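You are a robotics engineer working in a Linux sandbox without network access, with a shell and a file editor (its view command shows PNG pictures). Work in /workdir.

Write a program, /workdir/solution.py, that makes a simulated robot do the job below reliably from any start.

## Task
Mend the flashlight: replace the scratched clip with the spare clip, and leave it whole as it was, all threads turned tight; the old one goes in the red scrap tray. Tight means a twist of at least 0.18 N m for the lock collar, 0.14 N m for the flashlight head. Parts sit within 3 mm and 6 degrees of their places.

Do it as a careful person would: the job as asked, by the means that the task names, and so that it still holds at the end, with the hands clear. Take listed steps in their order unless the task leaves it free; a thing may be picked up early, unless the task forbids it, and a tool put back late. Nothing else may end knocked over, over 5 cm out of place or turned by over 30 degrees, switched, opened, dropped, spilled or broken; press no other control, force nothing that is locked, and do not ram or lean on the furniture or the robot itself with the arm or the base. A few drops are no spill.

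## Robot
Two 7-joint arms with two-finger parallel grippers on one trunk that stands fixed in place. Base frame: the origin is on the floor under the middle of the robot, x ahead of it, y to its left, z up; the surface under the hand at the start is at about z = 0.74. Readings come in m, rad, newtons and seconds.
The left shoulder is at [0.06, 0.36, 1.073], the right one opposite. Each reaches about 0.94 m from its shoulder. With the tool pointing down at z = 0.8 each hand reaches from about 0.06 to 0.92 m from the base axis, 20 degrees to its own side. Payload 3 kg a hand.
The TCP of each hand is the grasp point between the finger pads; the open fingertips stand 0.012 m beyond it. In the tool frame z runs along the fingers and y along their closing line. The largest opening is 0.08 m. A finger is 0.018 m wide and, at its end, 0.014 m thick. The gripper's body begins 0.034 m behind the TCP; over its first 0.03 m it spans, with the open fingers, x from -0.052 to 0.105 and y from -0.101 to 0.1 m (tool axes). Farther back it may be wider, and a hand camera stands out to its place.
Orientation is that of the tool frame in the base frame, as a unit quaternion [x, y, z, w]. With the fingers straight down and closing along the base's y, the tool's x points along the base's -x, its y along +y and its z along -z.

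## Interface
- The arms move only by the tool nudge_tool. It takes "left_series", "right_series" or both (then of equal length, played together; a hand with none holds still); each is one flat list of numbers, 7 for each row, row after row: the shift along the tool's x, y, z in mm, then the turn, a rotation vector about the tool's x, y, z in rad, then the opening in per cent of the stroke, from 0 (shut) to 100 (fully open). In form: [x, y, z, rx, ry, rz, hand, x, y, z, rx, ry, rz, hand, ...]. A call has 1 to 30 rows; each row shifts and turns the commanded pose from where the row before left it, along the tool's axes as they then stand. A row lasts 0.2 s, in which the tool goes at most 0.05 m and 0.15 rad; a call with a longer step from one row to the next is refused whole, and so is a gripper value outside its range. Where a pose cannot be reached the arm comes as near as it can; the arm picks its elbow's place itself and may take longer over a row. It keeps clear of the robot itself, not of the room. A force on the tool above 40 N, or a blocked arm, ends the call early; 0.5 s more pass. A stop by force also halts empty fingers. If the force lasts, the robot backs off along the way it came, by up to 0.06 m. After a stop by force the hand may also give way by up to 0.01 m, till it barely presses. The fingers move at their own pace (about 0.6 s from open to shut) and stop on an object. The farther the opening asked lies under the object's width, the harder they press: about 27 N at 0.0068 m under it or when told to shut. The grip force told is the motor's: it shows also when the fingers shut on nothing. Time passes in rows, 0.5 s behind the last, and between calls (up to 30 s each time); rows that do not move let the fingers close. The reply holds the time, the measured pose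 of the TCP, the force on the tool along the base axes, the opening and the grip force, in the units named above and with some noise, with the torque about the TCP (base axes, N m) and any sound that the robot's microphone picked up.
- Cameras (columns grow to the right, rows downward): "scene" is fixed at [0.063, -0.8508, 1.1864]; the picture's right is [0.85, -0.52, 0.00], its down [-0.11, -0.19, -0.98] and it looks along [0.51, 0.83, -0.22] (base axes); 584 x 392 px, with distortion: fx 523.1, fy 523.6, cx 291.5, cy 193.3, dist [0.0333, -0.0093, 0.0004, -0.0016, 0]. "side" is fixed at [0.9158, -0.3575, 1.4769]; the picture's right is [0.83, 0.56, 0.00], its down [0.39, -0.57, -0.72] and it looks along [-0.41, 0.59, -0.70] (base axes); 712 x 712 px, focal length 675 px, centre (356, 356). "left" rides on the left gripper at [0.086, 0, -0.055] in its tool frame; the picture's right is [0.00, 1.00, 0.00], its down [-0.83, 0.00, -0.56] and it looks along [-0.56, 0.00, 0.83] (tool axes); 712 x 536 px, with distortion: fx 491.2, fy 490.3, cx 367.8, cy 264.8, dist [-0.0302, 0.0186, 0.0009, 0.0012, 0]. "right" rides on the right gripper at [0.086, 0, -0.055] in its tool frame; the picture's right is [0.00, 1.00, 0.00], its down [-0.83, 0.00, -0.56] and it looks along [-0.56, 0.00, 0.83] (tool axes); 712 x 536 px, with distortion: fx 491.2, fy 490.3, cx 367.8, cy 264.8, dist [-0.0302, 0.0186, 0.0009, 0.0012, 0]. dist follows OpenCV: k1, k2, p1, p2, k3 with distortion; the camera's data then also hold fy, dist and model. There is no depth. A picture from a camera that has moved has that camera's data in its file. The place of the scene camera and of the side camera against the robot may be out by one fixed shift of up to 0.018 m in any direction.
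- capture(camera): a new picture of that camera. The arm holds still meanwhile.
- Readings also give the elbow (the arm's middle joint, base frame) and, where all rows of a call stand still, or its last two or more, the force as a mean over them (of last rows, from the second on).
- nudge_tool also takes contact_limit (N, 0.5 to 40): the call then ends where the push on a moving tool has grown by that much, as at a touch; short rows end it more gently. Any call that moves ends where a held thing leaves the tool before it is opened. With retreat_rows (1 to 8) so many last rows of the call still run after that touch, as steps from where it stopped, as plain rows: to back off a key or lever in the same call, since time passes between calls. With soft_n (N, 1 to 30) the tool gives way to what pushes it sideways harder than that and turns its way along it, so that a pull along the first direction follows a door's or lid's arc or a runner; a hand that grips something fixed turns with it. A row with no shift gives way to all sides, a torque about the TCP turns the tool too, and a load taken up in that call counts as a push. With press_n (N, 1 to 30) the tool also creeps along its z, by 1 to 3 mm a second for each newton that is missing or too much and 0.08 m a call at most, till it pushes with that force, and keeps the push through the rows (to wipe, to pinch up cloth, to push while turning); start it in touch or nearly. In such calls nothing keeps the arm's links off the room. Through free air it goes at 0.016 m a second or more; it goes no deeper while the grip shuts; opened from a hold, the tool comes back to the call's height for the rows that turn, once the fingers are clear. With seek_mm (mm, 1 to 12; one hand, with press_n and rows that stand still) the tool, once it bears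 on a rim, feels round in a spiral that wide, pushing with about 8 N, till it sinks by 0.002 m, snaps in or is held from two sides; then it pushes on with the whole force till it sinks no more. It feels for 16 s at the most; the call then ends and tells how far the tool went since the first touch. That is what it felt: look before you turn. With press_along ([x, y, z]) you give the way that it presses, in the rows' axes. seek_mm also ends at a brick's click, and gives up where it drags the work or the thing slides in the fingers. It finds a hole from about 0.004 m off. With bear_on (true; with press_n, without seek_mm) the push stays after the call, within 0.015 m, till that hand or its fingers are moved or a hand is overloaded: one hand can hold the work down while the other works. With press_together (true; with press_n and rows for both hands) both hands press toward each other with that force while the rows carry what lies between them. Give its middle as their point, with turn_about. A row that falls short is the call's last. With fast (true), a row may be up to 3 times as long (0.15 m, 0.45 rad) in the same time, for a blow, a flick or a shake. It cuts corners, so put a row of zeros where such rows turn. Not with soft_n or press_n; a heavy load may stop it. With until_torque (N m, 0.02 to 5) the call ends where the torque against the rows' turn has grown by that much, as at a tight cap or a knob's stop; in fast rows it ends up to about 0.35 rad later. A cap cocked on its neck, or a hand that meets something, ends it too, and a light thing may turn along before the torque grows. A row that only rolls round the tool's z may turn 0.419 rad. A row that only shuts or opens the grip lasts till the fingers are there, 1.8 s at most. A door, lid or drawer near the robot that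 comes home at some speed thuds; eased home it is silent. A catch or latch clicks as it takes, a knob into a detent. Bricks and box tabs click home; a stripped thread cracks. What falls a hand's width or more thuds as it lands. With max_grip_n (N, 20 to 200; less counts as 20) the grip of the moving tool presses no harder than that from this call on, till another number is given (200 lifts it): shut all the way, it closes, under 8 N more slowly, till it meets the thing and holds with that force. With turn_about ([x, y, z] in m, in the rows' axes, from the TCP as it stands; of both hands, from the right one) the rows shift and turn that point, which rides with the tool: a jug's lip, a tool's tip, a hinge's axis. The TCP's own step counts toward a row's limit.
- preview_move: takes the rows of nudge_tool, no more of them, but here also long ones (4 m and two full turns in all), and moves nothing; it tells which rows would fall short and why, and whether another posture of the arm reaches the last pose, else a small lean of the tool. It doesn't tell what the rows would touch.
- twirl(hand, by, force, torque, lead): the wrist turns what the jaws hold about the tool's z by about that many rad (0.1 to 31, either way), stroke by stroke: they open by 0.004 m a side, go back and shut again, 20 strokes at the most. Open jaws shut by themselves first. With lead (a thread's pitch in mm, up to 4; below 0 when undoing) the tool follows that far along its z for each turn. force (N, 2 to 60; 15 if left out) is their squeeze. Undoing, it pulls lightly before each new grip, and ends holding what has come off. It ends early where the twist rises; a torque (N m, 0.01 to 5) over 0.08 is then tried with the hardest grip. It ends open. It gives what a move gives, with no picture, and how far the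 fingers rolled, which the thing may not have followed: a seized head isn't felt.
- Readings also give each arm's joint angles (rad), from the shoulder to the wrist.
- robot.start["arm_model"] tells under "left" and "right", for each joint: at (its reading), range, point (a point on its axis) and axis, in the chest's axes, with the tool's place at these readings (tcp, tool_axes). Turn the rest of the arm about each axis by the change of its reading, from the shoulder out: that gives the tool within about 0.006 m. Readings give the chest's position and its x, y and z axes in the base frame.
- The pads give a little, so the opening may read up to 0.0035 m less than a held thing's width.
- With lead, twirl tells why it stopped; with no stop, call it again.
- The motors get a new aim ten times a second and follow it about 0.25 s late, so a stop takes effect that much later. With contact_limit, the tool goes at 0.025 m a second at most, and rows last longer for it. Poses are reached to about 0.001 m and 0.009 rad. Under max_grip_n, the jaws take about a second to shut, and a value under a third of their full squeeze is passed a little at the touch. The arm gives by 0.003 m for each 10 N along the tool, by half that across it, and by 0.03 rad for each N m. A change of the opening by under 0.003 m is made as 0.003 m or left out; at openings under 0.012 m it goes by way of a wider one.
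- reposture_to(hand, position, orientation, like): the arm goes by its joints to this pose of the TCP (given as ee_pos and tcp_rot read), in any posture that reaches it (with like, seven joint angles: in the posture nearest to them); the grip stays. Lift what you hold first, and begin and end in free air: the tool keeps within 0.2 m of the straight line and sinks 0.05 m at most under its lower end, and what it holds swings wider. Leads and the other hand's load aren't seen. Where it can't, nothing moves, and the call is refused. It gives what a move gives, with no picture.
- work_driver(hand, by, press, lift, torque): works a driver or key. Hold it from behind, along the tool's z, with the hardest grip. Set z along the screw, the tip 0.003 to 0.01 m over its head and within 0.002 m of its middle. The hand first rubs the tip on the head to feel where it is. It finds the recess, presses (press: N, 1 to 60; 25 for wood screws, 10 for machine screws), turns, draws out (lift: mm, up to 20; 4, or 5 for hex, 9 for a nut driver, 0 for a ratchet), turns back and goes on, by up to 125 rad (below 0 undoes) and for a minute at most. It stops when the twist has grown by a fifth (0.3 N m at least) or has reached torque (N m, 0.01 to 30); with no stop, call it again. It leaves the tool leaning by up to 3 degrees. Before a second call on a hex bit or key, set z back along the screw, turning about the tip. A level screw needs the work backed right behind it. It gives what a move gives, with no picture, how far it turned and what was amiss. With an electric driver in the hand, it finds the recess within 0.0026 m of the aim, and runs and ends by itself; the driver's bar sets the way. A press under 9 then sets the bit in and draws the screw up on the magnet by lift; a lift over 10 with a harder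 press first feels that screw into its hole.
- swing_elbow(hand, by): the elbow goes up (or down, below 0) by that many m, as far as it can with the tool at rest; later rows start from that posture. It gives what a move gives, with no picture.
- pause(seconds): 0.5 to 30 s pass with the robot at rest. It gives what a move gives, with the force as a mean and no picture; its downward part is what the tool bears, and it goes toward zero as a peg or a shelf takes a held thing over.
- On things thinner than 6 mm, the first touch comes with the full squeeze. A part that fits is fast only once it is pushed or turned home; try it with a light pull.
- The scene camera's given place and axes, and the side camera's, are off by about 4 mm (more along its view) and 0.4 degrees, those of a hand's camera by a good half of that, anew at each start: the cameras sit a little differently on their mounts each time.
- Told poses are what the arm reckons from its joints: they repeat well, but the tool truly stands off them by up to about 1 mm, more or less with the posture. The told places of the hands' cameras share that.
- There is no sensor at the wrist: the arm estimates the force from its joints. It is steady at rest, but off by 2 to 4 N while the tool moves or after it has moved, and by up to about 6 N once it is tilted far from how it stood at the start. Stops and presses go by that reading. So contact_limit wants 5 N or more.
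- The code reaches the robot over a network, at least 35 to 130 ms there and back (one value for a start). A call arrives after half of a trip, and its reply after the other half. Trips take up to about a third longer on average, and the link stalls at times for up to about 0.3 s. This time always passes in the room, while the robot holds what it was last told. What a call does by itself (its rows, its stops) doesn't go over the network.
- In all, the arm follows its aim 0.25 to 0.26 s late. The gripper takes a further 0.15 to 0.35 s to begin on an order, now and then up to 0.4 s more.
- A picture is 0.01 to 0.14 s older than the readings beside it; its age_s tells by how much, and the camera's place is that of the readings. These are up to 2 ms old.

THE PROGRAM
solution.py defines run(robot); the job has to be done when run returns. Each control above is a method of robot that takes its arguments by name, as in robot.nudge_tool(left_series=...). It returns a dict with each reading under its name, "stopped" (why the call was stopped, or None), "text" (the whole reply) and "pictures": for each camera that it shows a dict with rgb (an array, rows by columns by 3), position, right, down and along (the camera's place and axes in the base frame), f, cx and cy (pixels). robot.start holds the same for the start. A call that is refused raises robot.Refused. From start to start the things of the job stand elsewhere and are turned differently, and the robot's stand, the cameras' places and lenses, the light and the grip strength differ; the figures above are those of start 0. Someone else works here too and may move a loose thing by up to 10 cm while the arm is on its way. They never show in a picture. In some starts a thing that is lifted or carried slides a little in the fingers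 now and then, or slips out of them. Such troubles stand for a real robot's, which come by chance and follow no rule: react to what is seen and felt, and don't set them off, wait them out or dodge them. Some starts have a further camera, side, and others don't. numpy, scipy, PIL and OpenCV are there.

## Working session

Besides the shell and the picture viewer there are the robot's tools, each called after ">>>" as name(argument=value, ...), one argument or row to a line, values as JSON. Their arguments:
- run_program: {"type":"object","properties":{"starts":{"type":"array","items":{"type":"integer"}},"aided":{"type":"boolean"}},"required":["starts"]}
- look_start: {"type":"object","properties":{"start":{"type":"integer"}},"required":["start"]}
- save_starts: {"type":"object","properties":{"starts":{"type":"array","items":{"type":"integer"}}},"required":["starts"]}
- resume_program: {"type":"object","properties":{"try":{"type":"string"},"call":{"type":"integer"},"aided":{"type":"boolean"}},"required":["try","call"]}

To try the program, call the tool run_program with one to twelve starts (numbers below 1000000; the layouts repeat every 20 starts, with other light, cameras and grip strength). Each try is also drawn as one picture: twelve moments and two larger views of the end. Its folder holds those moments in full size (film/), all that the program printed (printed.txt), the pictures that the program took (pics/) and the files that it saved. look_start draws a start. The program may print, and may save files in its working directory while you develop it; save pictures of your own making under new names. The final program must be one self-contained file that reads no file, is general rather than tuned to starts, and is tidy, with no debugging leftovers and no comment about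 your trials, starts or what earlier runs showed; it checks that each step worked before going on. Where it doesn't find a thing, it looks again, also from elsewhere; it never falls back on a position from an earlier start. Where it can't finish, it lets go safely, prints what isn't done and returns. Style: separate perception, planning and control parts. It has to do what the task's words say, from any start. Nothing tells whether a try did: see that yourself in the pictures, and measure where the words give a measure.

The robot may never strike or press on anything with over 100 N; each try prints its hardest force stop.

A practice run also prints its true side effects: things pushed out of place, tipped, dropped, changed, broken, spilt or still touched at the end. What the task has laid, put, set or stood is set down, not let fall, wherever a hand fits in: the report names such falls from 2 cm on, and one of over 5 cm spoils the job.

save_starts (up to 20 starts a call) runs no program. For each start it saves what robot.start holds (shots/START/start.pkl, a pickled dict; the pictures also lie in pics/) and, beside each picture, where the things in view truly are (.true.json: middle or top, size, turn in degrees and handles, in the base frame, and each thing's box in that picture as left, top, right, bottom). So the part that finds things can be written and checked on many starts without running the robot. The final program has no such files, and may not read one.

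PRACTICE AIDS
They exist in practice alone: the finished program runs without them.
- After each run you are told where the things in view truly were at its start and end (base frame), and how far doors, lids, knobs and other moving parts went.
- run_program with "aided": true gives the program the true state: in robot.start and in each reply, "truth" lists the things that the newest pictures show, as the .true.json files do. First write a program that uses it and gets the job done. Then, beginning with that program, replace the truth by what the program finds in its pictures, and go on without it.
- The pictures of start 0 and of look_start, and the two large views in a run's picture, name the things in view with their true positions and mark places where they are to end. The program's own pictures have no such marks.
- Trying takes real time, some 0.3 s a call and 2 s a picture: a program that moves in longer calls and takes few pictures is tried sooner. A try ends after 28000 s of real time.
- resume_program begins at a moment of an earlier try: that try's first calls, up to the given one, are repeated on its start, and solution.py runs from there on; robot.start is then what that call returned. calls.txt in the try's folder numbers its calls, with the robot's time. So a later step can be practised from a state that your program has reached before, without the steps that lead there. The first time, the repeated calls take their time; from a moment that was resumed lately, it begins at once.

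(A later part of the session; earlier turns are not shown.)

>>> run_program(
  starts=[171,172,173,174,175,176,177,178,179,180,181,182],
)

```text
start 171: the program ran to its end; ended at 525 s after 305 calls; force stops 0; side effects: none; picture: runs/046_start171/film.png
truly, at the start (base frame, m): flashlight barrel middle [0.705, 0.12, 0.809], turned -90.0 degrees; spare clip middle [0.787, -0.03, 0.79], turned -89.0 degrees; grip ring middle [0.705, 0.12, 0.853], turned -90.0 degrees; lanyard ring middle [0.705, 0.115, 0.86], turned -90.0 degrees; lamp module middle [0.705, 0.12, 0.879], turned -90.0 degrees; lock collar middle [0.705, 0.12, 0.871], turned -90.0 degrees; flashlight head middle [0.705, 0.12, 0.887], turned -90.0 degrees; scratched clip middle [0.703, 0.12, 0.819], turned -90.0 degrees; red scrap tray top [0.598, 0.119, 0.744], turned -151.0 degrees; clip peg middle [0.789, -0.03, 0.781], turned -89.0 degrees; short ruler middle [0.807, -0.435, 0.826], turned -90.0 degrees; plinth middle [0.83, -0.275, 0.754], turned -97.0 degrees; plinth middle [0.815, -0.345, 0.754], turned -86.0 degrees
truly, at the end (base frame, m): flashlight barrel middle [0.705, 0.12, 0.809], turned -91.0 degrees; spare clip middle [0.704, 0.121, 0.819], turned -89.0 degrees; grip ring middle [0.705, 0.121, 0.853], turned -90.0 degrees; lanyard ring middle [0.704, 0.115, 0.86], turned -94.0 degrees; lamp module middle [0.705, 0.12, 0.879], turned 14.0 degrees; lock collar middle [0.705, 0.12, 0.871], turned 15.0 degrees; flashlight head middle [0.705, 0.12, 0.887], turned 15.0 degrees; scratched clip middle [0.601, 0.112, 0.746], turned 30.0 degrees; red scrap tray top [0.598, 0.119, 0.744], turned -151.0 degrees; scrap tray middle [0.598, 0.119, 0.752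], turned -151.0 degrees; clip peg middle [0.789, -0.03, 0.781], turned -89.0 degrees; leaflet middle [0.939, 0.097, 0.873], turned -91.0 degrees
The flashlight is mended.

start 172: the program ran to its end; ended at 463 s after 270 calls; force stops 0; side effects: none; picture: runs/046_start172/film.png
truly, at the start (base frame, m): flashlight barrel middle [0.655, 0.02, 0.809], turned -90.0 degrees; spare clip middle [0.72, -0.044, 0.79], turned -99.0 degrees; grip ring middle [0.655, 0.02, 0.853], turned -90.0 degrees; lanyard ring middle [0.655, 0.015, 0.86], turned -90.0 degrees; lamp module middle [0.655, 0.02, 0.879], turned -90.0 degrees; lock collar middle [0.655, 0.02, 0.871], turned -90.0 degrees; flashlight head middle [0.655, 0.02, 0.887], turned -90.0 degrees; scratched clip middle [0.653, 0.02, 0.819], turned -90.0 degrees; red scrap tray top [0.611, -0.13, 0.744], turned -8.0 degrees; scrap tray middle [0.611, -0.13, 0.752], turned -8.0 degrees; clip peg middle [0.722, -0.044, 0.781], turned -99.0 degrees
truly, at the end (base frame, m): flashlight barrel middle [0.655, 0.02, 0.809], turned -91.0 degrees; spare clip middle [0.653, 0.02, 0.819], turned -88.0 degrees; grip ring middle [0.654, 0.02, 0.853], turned -90.0 degrees; lanyard ring middle [0.655, 0.015, 0.86], turned -90.0 degrees; lamp module middle [0.655, 0.019, 0.879], turned 42.0 degrees; lock collar middle [0.655, 0.02, 0.871], turned 39.0 degrees; flashlight head middle [0.655, 0.02, 0.887], turned 39.0 degrees; scratched clip middle [0.613, -0.122, 0.746], turned 165.0 degrees; red scrap tray top [0.611, -0.129, 0.744], turned -8.0 degrees; clip peg middle [0.722, -0.044, 0.781], turned -99.0 degrees; scrap tray middle [0.611, -0.129, 0.752], turned -8.0 degrees
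The flashlight is mended.

start 173: the program ran to its end; ended at 572 s after 377 calls; force stops 0; side effects: none; picture: runs/046_start173/film.png
truly, at the start (base frame, m): flashlight barrel middle [0.755, 0.02, 0.809], turned -90.0 degrees; spare clip middle [0.861, -0.119, 0.79], turned -127.0 degrees; grip ring middle [0.755, 0.02, 0.853], turned -90.0 degrees; lanyard ring middle [0.755, 0.015, 0.86], turned -90.0 degrees; lamp module middle [0.755, 0.02, 0.879], turned -90.0 degrees; lock collar middle [0.755, 0.02, 0.871], turned -90.0 degrees; flashlight head middle [0.755, 0.02, 0.887], turned -90.0 degrees; scratched clip middle [0.753, 0.02, 0.819], turned -90.0 degrees; red scrap tray top [0.716, -0.144, 0.744], turned -99.0 degrees; scrap tray middle [0.716, -0.144, 0.752], turned -99.0 degrees
truly, at the end (base frame, m): flashlight barrel middle [0.755, 0.02, 0.809], turned -91.0 degrees; spare clip middle [0.753, 0.02, 0.819], turned -88.0 degrees; grip ring middle [0.755, 0.02, 0.853], turned -91.0 degrees; lanyard ring middle [0.755, 0.015, 0.86], turned -91.0 degrees; lamp module middle [0.755, 0.02, 0.879], turned 43.0 degrees; lock collar middle [0.755, 0.02, 0.871], turned 44.0 degrees; flashlight head middle [0.755, 0.02, 0.887], turned 44.0 degrees; scratched clip middle [0.723, -0.146, 0.746], turned 75.0 degrees; red scrap tray top [0.716, -0.144, 0.744], turned -99.0 degrees; scrap tray middle [0.716, -0.144, 0.752], turned -99.0 degrees; clip peg middle [0.862, -0.12, 0.781], turned -127.0 degrees
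The flashlight is mended.

start 174: the program ran to its end; ended at 452 s after 271 calls; force stops 0; side effects: none; picture: runs/046_start174/film.png
truly, at the start (base frame, m): flashlight barrel middle [0.755, 0.07, 0.809], turned -90.0 degrees; spare clip middle [0.707, -0.156, 0.79], turned -96.0 degrees; grip ring middle [0.755, 0.07, 0.853], turned -90.0 degrees; lanyard ring middle [0.755, 0.065, 0.86], turned -90.0 degrees; lamp module middle [0.755, 0.07, 0.879], turned -90.0 degrees; lock collar middle [0.755, 0.07, 0.871], turned -90.0 degrees; flashlight head middle [0.755, 0.07, 0.887], turned -90.0 degrees; scratched clip middle [0.753, 0.07, 0.819], turned -90.0 degrees; red scrap tray top [0.681, -0.028, 0.744], turned -126.0 degrees; clip peg middle [0.709, -0.156, 0.781], turned -96.0 degrees; scrap tray middle [0.681, -0.028, 0.752], turned -126.0 degrees; plinth middle [0.88, -0.325, 0.754], turned -97.0 degrees; short ruler middle [0.857, -0.485, 0.826], turned -90.0 degrees; plinth middle [0.865, -0.395, 0.754], turned -86.0 degrees
truly, at the end (base frame, m): flashlight barrel middle [0.755, 0.07, 0.809], turned -91.0 degrees; spare clip middle [0.753, 0.071, 0.819], turned -89.0 degrees; grip ring middle [0.755, 0.07, 0.853], turned -90.0 degrees; lanyard ring middle [0.755, 0.065, 0.86], turned -89.0 degrees; lamp module middle [0.755, 0.07, 0.879], turned 38.0 degrees; lock collar middle [0.755, 0.07, 0.871], turned 37.0 degrees; flashlight head middle [0.755, 0.07, 0.887], turned 37.0 degrees; scratched clip middle [0.688, -0.033, 0.746], turned 60.0 degrees; red scrap tray top [0.682, -0.029, 0.744], turned -127.0 degrees; scrap tray middle [0.682, -0.029, 0.752], turned -127.0 degrees; clip peg middle [0.709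, -0.156, 0.781], turned -96.0 degrees; leaflet middle [0.989, 0.037, 0.873], turned -89.0 degrees
The flashlight is mended.

start 175: the program ran to its end; ended at 470 s after 272 calls; force stops 0; side effects: none; picture: runs/046_start175/film.png
truly, at the start (base frame, m): flashlight barrel middle [0.755, 0.07, 0.809], turned -90.0 degrees; spare clip middle [0.794, -0.058, 0.79], turned -51.0 degrees; grip ring middle [0.755, 0.07, 0.853], turned -90.0 degrees; lanyard ring middle [0.755, 0.065, 0.86], turned -90.0 degrees; lamp module middle [0.755, 0.07, 0.879], turned -90.0 degrees; lock collar middle [0.755, 0.07, 0.871], turned -90.0 degrees; flashlight head middle [0.755, 0.07, 0.887], turned -90.0 degrees; scratched clip middle [0.753, 0.07, 0.819], turned -90.0 degrees; red scrap tray top [0.686, -0.044, 0.744], turned -92.0 degrees
truly, at the end (base frame, m): flashlight barrel middle [0.755, 0.07, 0.809], turned -91.0 degrees; spare clip middle [0.753, 0.069, 0.819], turned -89.0 degrees; grip ring middle [0.755, 0.069, 0.853], turned -93.0 degrees; lanyard ring middle [0.755, 0.064, 0.86], turned -90.0 degrees; lamp module middle [0.755, 0.07, 0.879], turned 30.0 degrees; lock collar middle [0.755, 0.07, 0.871], turned 29.0 degrees; flashlight head middle [0.755, 0.07, 0.887], turned 29.0 degrees; scratched clip middle [0.691, -0.045, 0.746], turned 90.0 degrees; red scrap tray top [0.687, -0.044, 0.744], turned -92.0 degrees; scrap tray middle [0.687, -0.044, 0.752], turned -92.0 degrees; clip peg middle [0.795, -0.057, 0.781], turned -51.0 degrees
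The flashlight is mended.

start 176: the program ran to its end; ended at 540 s after 344 calls; force stops 0; side effects: none; picture: runs/046_start176/film.png
truly, at the start (base frame, m): flashlight barrel middle [0.755, 0.07, 0.809], turned -90.0 degrees; spare clip middle [0.759, -0.143, 0.79], turned -75.0 degrees; grip ring middle [0.755, 0.07, 0.853], turned -90.0 degrees; lanyard ring middle [0.755, 0.065, 0.86], turned -90.0 degrees; lamp module middle [0.755, 0.07, 0.879], turned -90.0 degrees; lock collar middle [0.755, 0.07, 0.871], turned -90.0 degrees; flashlight head middle [0.755, 0.07, 0.887], turned -90.0 degrees; scratched clip middle [0.753, 0.07, 0.819], turned -90.0 degrees; red scrap tray top [0.66, -0.08, 0.744], turned -90.0 degrees; scrap tray middle [0.66, -0.08, 0.752], turned -90.0 degrees; clip peg middle [0.761, -0.143, 0.781], turned -75.0 degrees
truly, at the end (base frame, m): flashlight barrel middle [0.755, 0.07, 0.809], turned -90.0 degrees; spare clip middle [0.752, 0.07, 0.819], turned -89.0 degrees; grip ring middle [0.756, 0.071, 0.853], turned -90.0 degrees; lanyard ring middle [0.755, 0.065, 0.86], turned -91.0 degrees; lamp module middle [0.755, 0.07, 0.879], turned 50.0 degrees; lock collar middle [0.755, 0.07, 0.871], turned 48.0 degrees; flashlight head middle [0.755, 0.07, 0.887], turned 48.0 degrees; scratched clip middle [0.668, -0.08, 0.746], turned 90.0 degrees; red scrap tray top [0.661, -0.08, 0.744], turned -90.0 degrees; scrap tray middle [0.661, -0.08, 0.752], turned -90.0 degrees; clip peg middle [0.761, -0.143, 0.781], turned -75.0 degrees; leaflet middle [1.004, 0.044, 0.873], turned -102.0 degrees
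The flashlight is mended.

start 177: the program ran to its end; ended at 519 s after 313 calls; force stops 0; side effects: none; picture: runs/046_start177/film.png
truly, at the start (base frame, m): flashlight barrel middle [0.705, -0.03, 0.809], turned -90.0 degrees; spare clip middle [0.77, -0.19, 0.79], turned -108.0 degrees; grip ring middle [0.705, -0.03, 0.853], turned -90.0 degrees; lanyard ring middle [0.705, -0.035, 0.86], turned -90.0 degrees; lamp module middle [0.705, -0.03, 0.879], turned -90.0 degrees; lock collar middle [0.705, -0.03, 0.871], turned -90.0 degrees; flashlight head middle [0.705, -0.03, 0.887], turned -90.0 degrees; scratched clip middle [0.703, -0.03, 0.819], turned -90.0 degrees; red scrap tray top [0.791, 0.016, 0.744], turned 105.0 degrees; clip peg middle [0.772, -0.19, 0.781], turned -108.0 degrees; plinth middle [0.83, -0.425, 0.754], turned -97.0 degrees; short ruler middle [0.807, -0.585, 0.826], turned -90.0 degrees; plinth middle [0.815, -0.495, 0.754], turned -86.0 degrees
truly, at the end (base frame, m): flashlight barrel middle [0.705, -0.03, 0.809], turned -91.0 degrees; spare clip middle [0.704, -0.03, 0.819], turned -91.0 degrees; grip ring middle [0.705, -0.03, 0.853], turned -88.0 degrees; lanyard ring middle [0.706, -0.035, 0.86], turned -90.0 degrees; lamp module middle [0.705, -0.03, 0.879], turned -112.0 degrees; lock collar middle [0.705, -0.03, 0.871], turned -111.0 degrees; flashlight head middle [0.705, -0.03, 0.887], turned -111.0 degrees; scratched clip middle [0.801, 0.028, 0.76], turned -25.0 degrees; red scrap tray top [0.794, 0.017, 0.744], turned 105.0 degrees; clip peg middle [0.772, -0.19, 0.781], turned -108.0 degrees; scrap tray middle [0.794, 0.017, 0.752], turned 105.0 degrees
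The flashlight is mended.

start 178: the program ran to its end; ended at 510 s after 293 calls; force stops 0; side effects: none; picture: runs/046_start178/film.png
truly, at the start (base frame, m): flashlight barrel middle [0.755, 0.07, 0.809], turned -90.0 degrees; spare clip middle [0.833, -0.058, 0.79], turned -127.0 degrees; grip ring middle [0.755, 0.07, 0.853], turned -90.0 degrees; lanyard ring middle [0.755, 0.065, 0.86], turned -90.0 degrees; lamp module middle [0.755, 0.07, 0.879], turned -90.0 degrees; lock collar middle [0.755, 0.07, 0.871], turned -90.0 degrees; flashlight head middle [0.755, 0.07, 0.887], turned -90.0 degrees; scratched clip middle [0.753, 0.07, 0.819], turned -90.0 degrees; red scrap tray top [0.66, -0.08, 0.744], turned -90.0 degrees; scrap tray middle [0.66, -0.08, 0.752], turned -90.0 degrees; clip peg middle [0.835, -0.059, 0.781], turned -127.0 degrees; plinth middle [0.88, -0.325, 0.754], turned -97.0 degrees; plinth middle [0.865, -0.395, 0.754], turned -86.0 degrees; short ruler middle [0.857, -0.485, 0.826], turned -90.0 degrees
truly, at the end (base frame, m): flashlight barrel middle [0.755, 0.07, 0.809], turned -91.0 degrees; spare clip middle [0.753, 0.069, 0.819], turned -90.0 degrees; grip ring middle [0.755, 0.069, 0.853], turned -90.0 degrees; lanyard ring middle [0.755, 0.064, 0.86], turned -89.0 degrees; lamp module middle [0.755, 0.07, 0.879], turned 28.0 degrees; lock collar middle [0.755, 0.07, 0.871], turned 29.0 degrees; flashlight head middle [0.755, 0.07, 0.887], turned 29.0 degrees; scratched clip middle [0.668, -0.079, 0.746], turned 90.0 degrees; red scrap tray top [0.66, -0.08, 0.744], turned -90.0 degrees; scrap tray middle [0.66, -0.08, 0.752], turned -90.0 degrees; clip peg middle [0.835, -0.059,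 0.781], turned -127.0 degrees
The flashlight is mended.

start 179: the program ran to its end; ended at 550 s after 350 calls; force stops 0; side effects: none; picture: runs/046_start179/film.png
truly, at the start (base frame, m): flashlight barrel middle [0.755, 0.02, 0.809], turned -90.0 degrees; spare clip middle [0.736, -0.117, 0.79], turned -123.0 degrees; grip ring middle [0.755, 0.02, 0.853], turned -90.0 degrees; lanyard ring middle [0.755, 0.015, 0.86], turned -90.0 degrees; lamp module middle [0.755, 0.02, 0.879], turned -90.0 degrees; lock collar middle [0.755, 0.02, 0.871], turned -90.0 degrees; flashlight head middle [0.755, 0.02, 0.887], turned -90.0 degrees; scratched clip middle [0.753, 0.02, 0.819], turned -90.0 degrees; red scrap tray top [0.656, 0.045, 0.744], turned -1.0 degrees; clip peg middle [0.737, -0.118, 0.781], turned -123.0 degrees; scrap tray middle [0.656, 0.045, 0.752], turned -1.0 degrees; plinth middle [0.88, -0.375, 0.754], turned -97.0 degrees
truly, at the end (base frame, m): flashlight barrel middle [0.755, 0.02, 0.809], turned -91.0 degrees; spare clip middle [0.753, 0.02, 0.819], turned -89.0 degrees; grip ring middle [0.755, 0.02, 0.853], turned -90.0 degrees; lanyard ring middle [0.755, 0.015, 0.86], turned -92.0 degrees; lamp module middle [0.755, 0.02, 0.879], turned 52.0 degrees; lock collar middle [0.755, 0.02, 0.871], turned 51.0 degrees; flashlight head middle [0.755, 0.02, 0.887], turned 51.0 degrees; scratched clip middle [0.673, 0.061, 0.746], turned 119.0 degrees; red scrap tray top [0.658, 0.046, 0.744], turned -2.0 degrees; scrap tray middle [0.658, 0.046, 0.752], turned -2.0 degrees; clip peg middle [0.737, -0.118, 0.781], turned -123.0 degrees
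The flashlight is mended.

start 180: the program ran to its end; ended at 614 s after 420 calls; force stops 0; side effects: none; picture: runs/046_start180/film.png
truly, at the start (base frame, m): flashlight barrel middle [0.705, 0.17, 0.809], turned -90.0 degrees; spare clip middle [0.731, 0.042, 0.79], turned -112.0 degrees; grip ring middle [0.705, 0.17, 0.853], turned -90.0 degrees; lanyard ring middle [0.705, 0.165, 0.86], turned -90.0 degrees; lamp module middle [0.705, 0.17, 0.879], turned -90.0 degrees; lock collar middle [0.705, 0.17, 0.871], turned -90.0 degrees; flashlight head middle [0.705, 0.17, 0.887], turned -90.0 degrees; scratched clip middle [0.703, 0.17, 0.819], turned -90.0 degrees; red scrap tray top [0.61, 0.02, 0.744], turned -90.0 degrees; scrap tray middle [0.61, 0.02, 0.752], turned -90.0 degrees; clip peg middle [0.733, 0.041, 0.781], turned -112.0 degrees
truly, at the end (base frame, m): flashlight barrel middle [0.705, 0.17, 0.809], turned -91.0 degrees; spare clip middle [0.704, 0.17, 0.819], turned -91.0 degrees; grip ring middle [0.704, 0.17, 0.853], turned -93.0 degrees; lanyard ring middle [0.705, 0.165, 0.86], turned -90.0 degrees; lamp module middle [0.705, 0.17, 0.879], turned 20.0 degrees; lock collar middle [0.705, 0.17, 0.871], turned 21.0 degrees; flashlight head middle [0.705, 0.17, 0.887], turned 21.0 degrees; scratched clip middle [0.617, 0.019, 0.746], turned 90.0 degrees; red scrap tray top [0.611, 0.02, 0.744], turned -90.0 degrees; clip peg middle [0.733, 0.041, 0.781], turned -112.0 degrees; scrap tray middle [0.611, 0.02, 0.752], turned -90.0 degrees; leaflet middle [0.911, 0.063, 0.873], turned -91.0 degrees
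Trying again: the left arm was stopped: stopped in row 6 (left hand): the held thing left the tool; the commanded pose is now the measured one.
The flashlight is mended.

start 181: the program ran to its end; ended at 486 s after 278 calls; force stops 0; side effects: none; picture: runs/046_start181/film.png
truly, at the start (base frame, m): flashlight barrel middle [0.755, 0.07, 0.809], turned -90.0 degrees; spare clip middle [0.774, -0.141, 0.79], turned -107.0 degrees; grip ring middle [0.755, 0.07, 0.853], turned -90.0 degrees; lanyard ring middle [0.755, 0.065, 0.86], turned -90.0 degrees; lamp module middle [0.755, 0.07, 0.879], turned -90.0 degrees; lock collar middle [0.755, 0.07, 0.871], turned -90.0 degrees; flashlight head middle [0.755, 0.07, 0.887], turned -90.0 degrees; scratched clip middle [0.753, 0.07, 0.819], turned -90.0 degrees; red scrap tray top [0.682, -0.031, 0.744], turned 169.0 degrees; clip peg middle [0.776, -0.141, 0.781], turned -107.0 degrees; scrap tray middle [0.682, -0.031, 0.752], turned 169.0 degrees
truly, at the end (base frame, m): flashlight barrel middle [0.755, 0.07, 0.809], turned -91.0 degrees; spare clip middle [0.754, 0.07, 0.819], turned -89.0 degrees; grip ring middle [0.755, 0.07, 0.853], turned -85.0 degrees; lanyard ring middle [0.755, 0.064, 0.86], turned -89.0 degrees; lamp module middle [0.755, 0.07, 0.879], turned 39.0 degrees; lock collar middle [0.755, 0.07, 0.871], turned 39.0 degrees; flashlight head middle [0.755, 0.07, 0.887], turned 39.0 degrees; scratched clip middle [0.671, -0.019, 0.746], turned -180.0 degrees; red scrap tray top [0.682, -0.028, 0.744], turned 169.0 degrees; scrap tray middle [0.682, -0.028, 0.752], turned 169.0 degrees; clip peg middle [0.776, -0.141, 0.781], turned -107.0 degrees; leaflet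 middle [0.984, -0.014, 0.873], turned -97.0 degrees
The flashlight is mended.

start 182: the program ran to its end; ended at 580 s after 395 calls; force stops 0; side effects: none; picture: runs/046_start182/film.png
truly, at the start (base frame, m): flashlight barrel middle [0.755, 0.17, 0.809], turned -90.0 degrees; spare clip middle [0.803, 0.076, 0.79], turned -104.0 degrees; grip ring middle [0.755, 0.17, 0.853], turned -90.0 degrees; lanyard ring middle [0.755, 0.165, 0.86], turned -90.0 degrees; lamp module middle [0.755, 0.17, 0.879], turned -90.0 degrees; lock collar middle [0.755, 0.17, 0.871], turned -90.0 degrees; flashlight head middle [0.755, 0.17, 0.887], turned -90.0 degrees; scratched clip middle [0.753, 0.17, 0.819], turned -90.0 degrees; red scrap tray top [0.66, 0.02, 0.744], turned -90.0 degrees; short ruler middle [0.857, -0.385, 0.826], turned -90.0 degrees
truly, at the end (base frame, m): flashlight barrel middle [0.755, 0.17, 0.809], turned -91.0 degrees; spare clip middle [0.754, 0.169, 0.819], turned -90.0 degrees; grip ring middle [0.756, 0.17, 0.853], turned -90.0 degrees; lanyard ring middle [0.756, 0.165, 0.86], turned -87.0 degrees; lamp module middle [0.755, 0.17, 0.879], turned 14.0 degrees; lock collar middle [0.755, 0.17, 0.871], turned 12.0 degrees; flashlight head middle [0.755, 0.17, 0.887], turned 12.0 degrees; scratched clip middle [0.668, 0.022, 0.748], turned 90.0 degrees; red scrap tray top [0.662, 0.02, 0.744], turned -90.0 degrees; clip peg middle [0.805, 0.075, 0.781], turned -104.0 degrees; scrap tray middle [0.662, 0.02, 0.752], turned -90.0 degrees
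Trying again: the left arm was stopped: stopped in row 10 (left hand): the held thing left the tool; the commanded pose is now the measured one.
The flashlight is mended.
```

View /workdir/runs/046_start177/film.png

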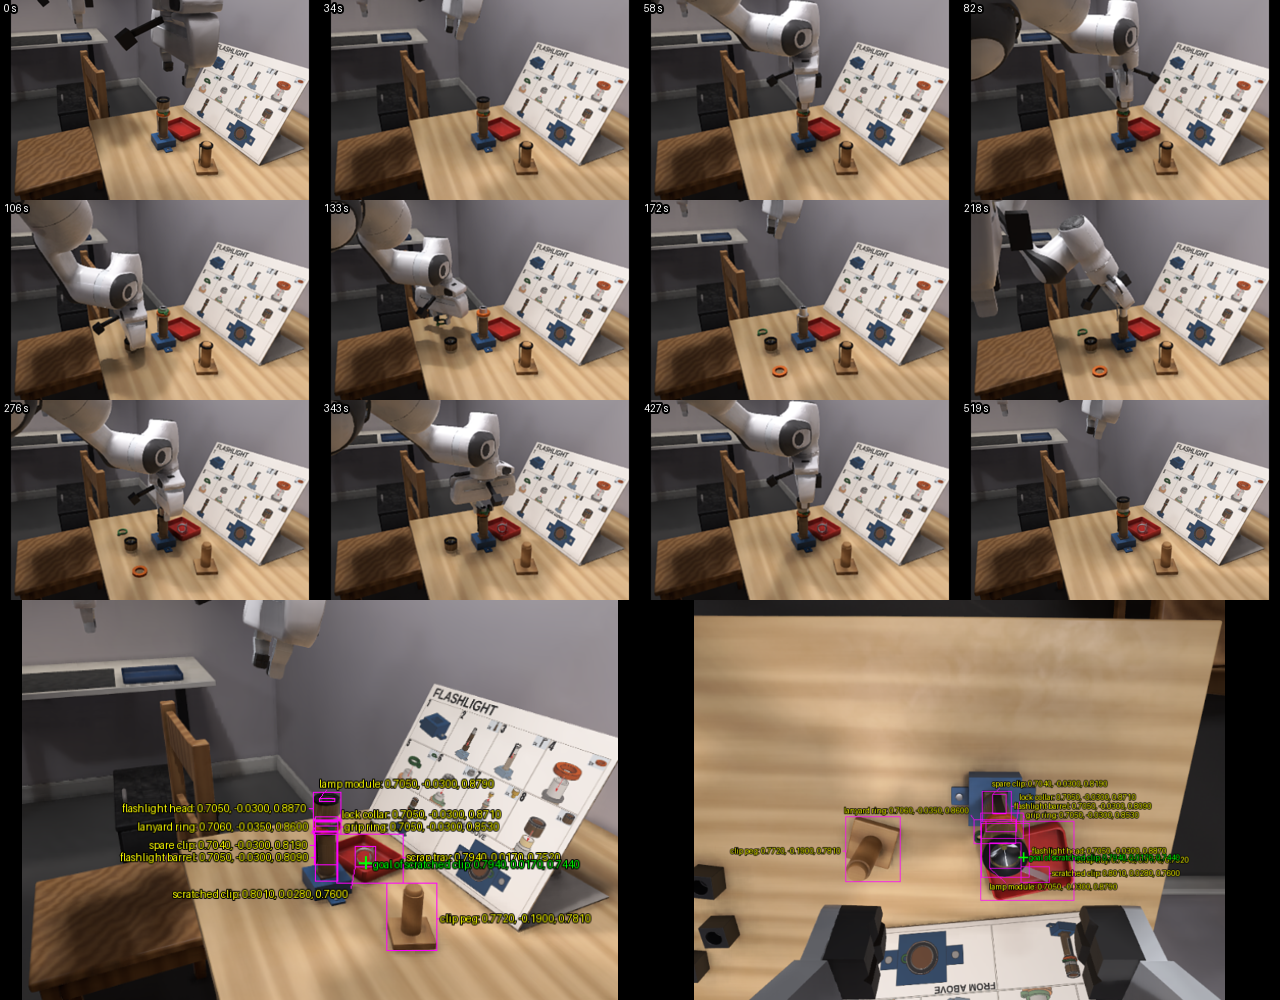

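View /workdir/runs/046_start180/film.png

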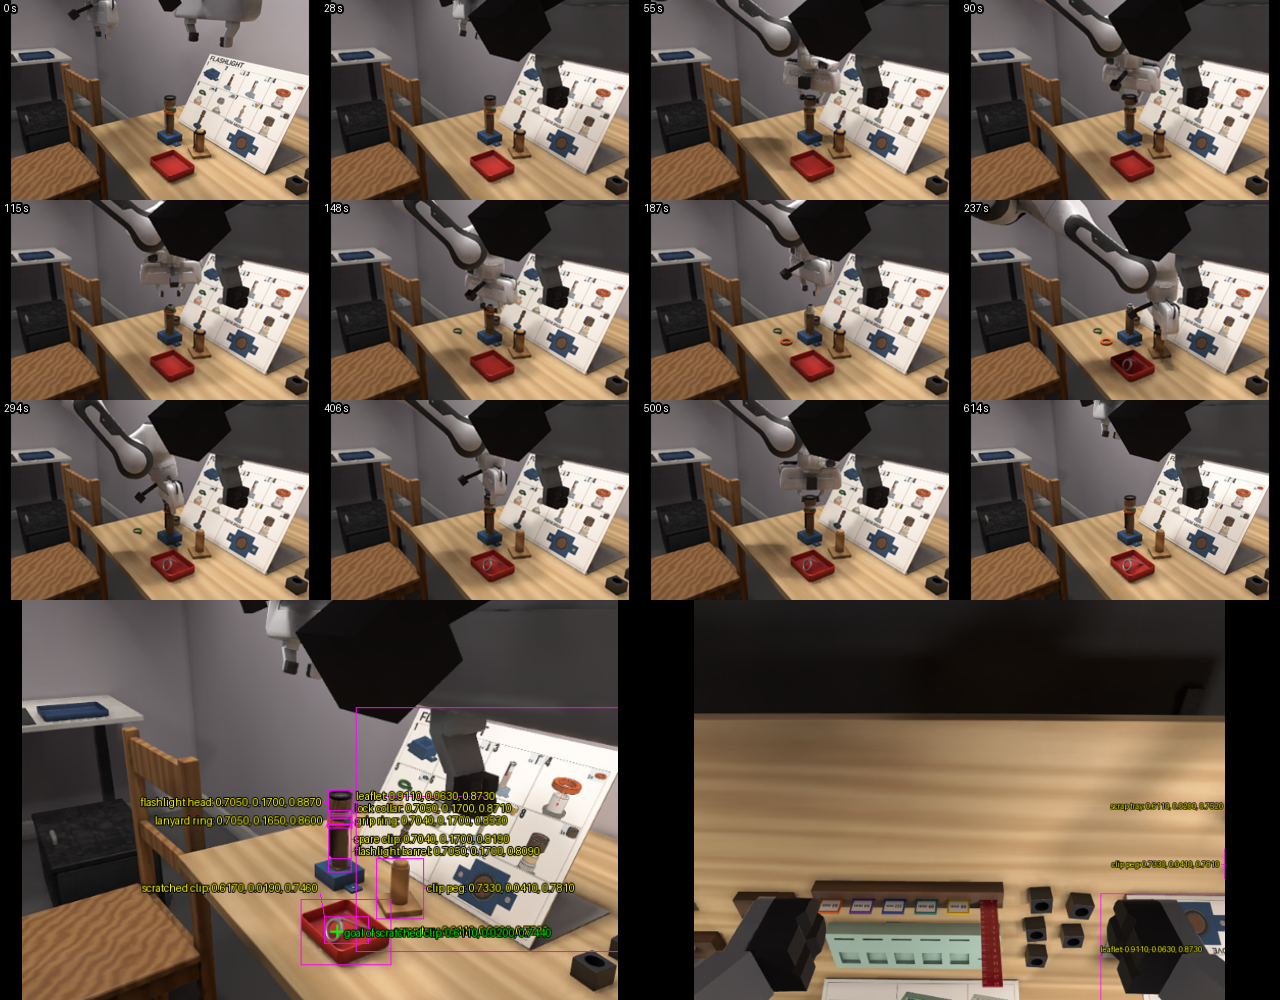

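View /workdir/runs/046_start182/film.png

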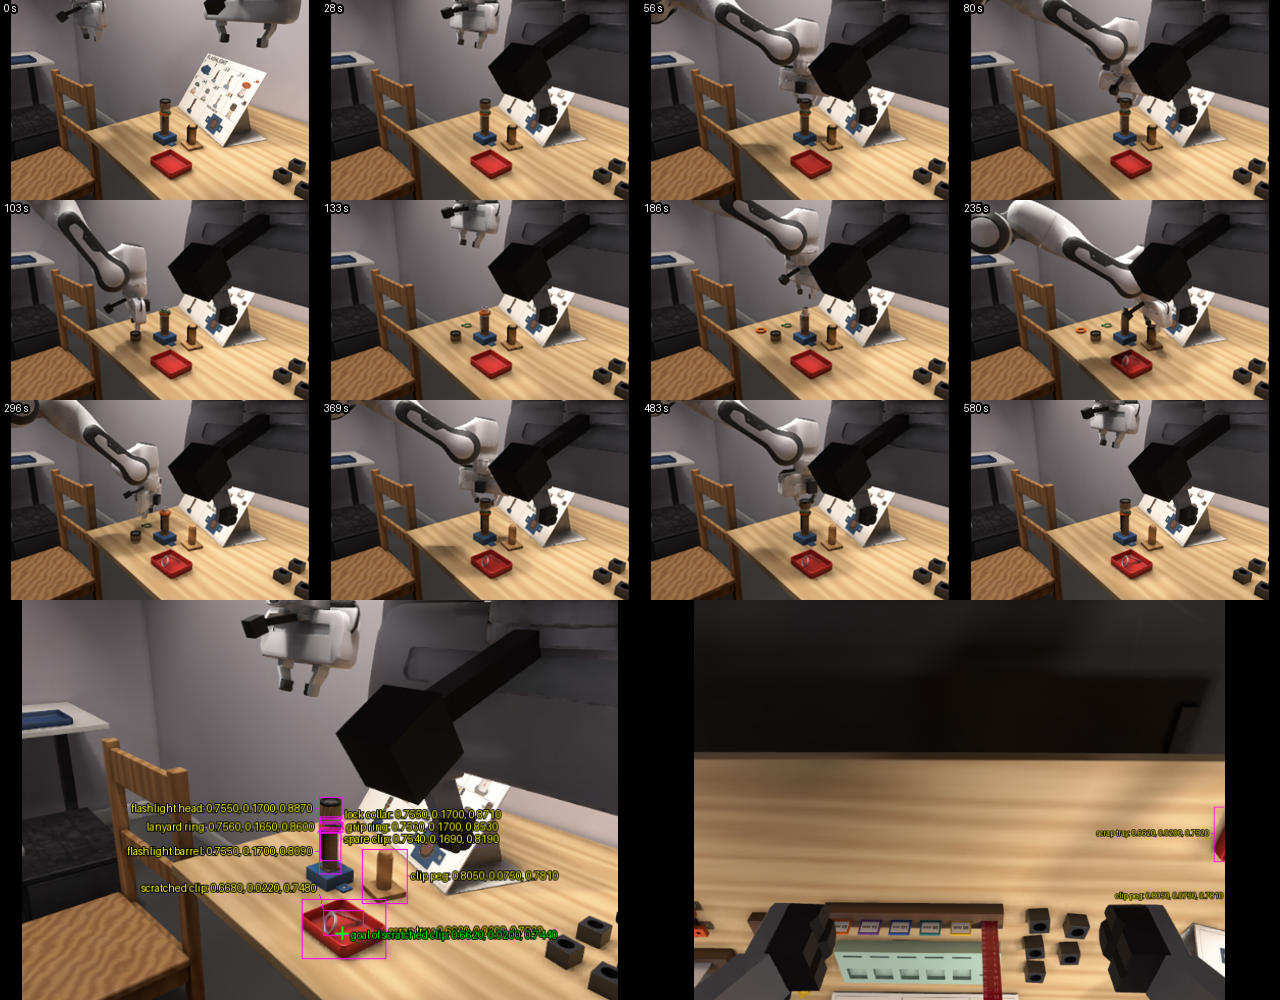

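```bash
cd /workdir; md5sum solution.py runs/046_start180/solution.py; grep -n -i -E "stop|left the" runs/046_start180/calls.txt runs/046_start182/calls.txt | cut -c1-200 | head -20; ls runs/046_start180/pics | wc -l; ls runs/046_start180/pics | head -5
```

```text
c293c40443f77fbe336b1567b717f6f6  solution.py
c293c40443f77fbe336b1567b717f6f6  runs/046_start180/solution.py
118
000_left.json
000_left.png
000_right.json
000_right.png
000_scene.json
```

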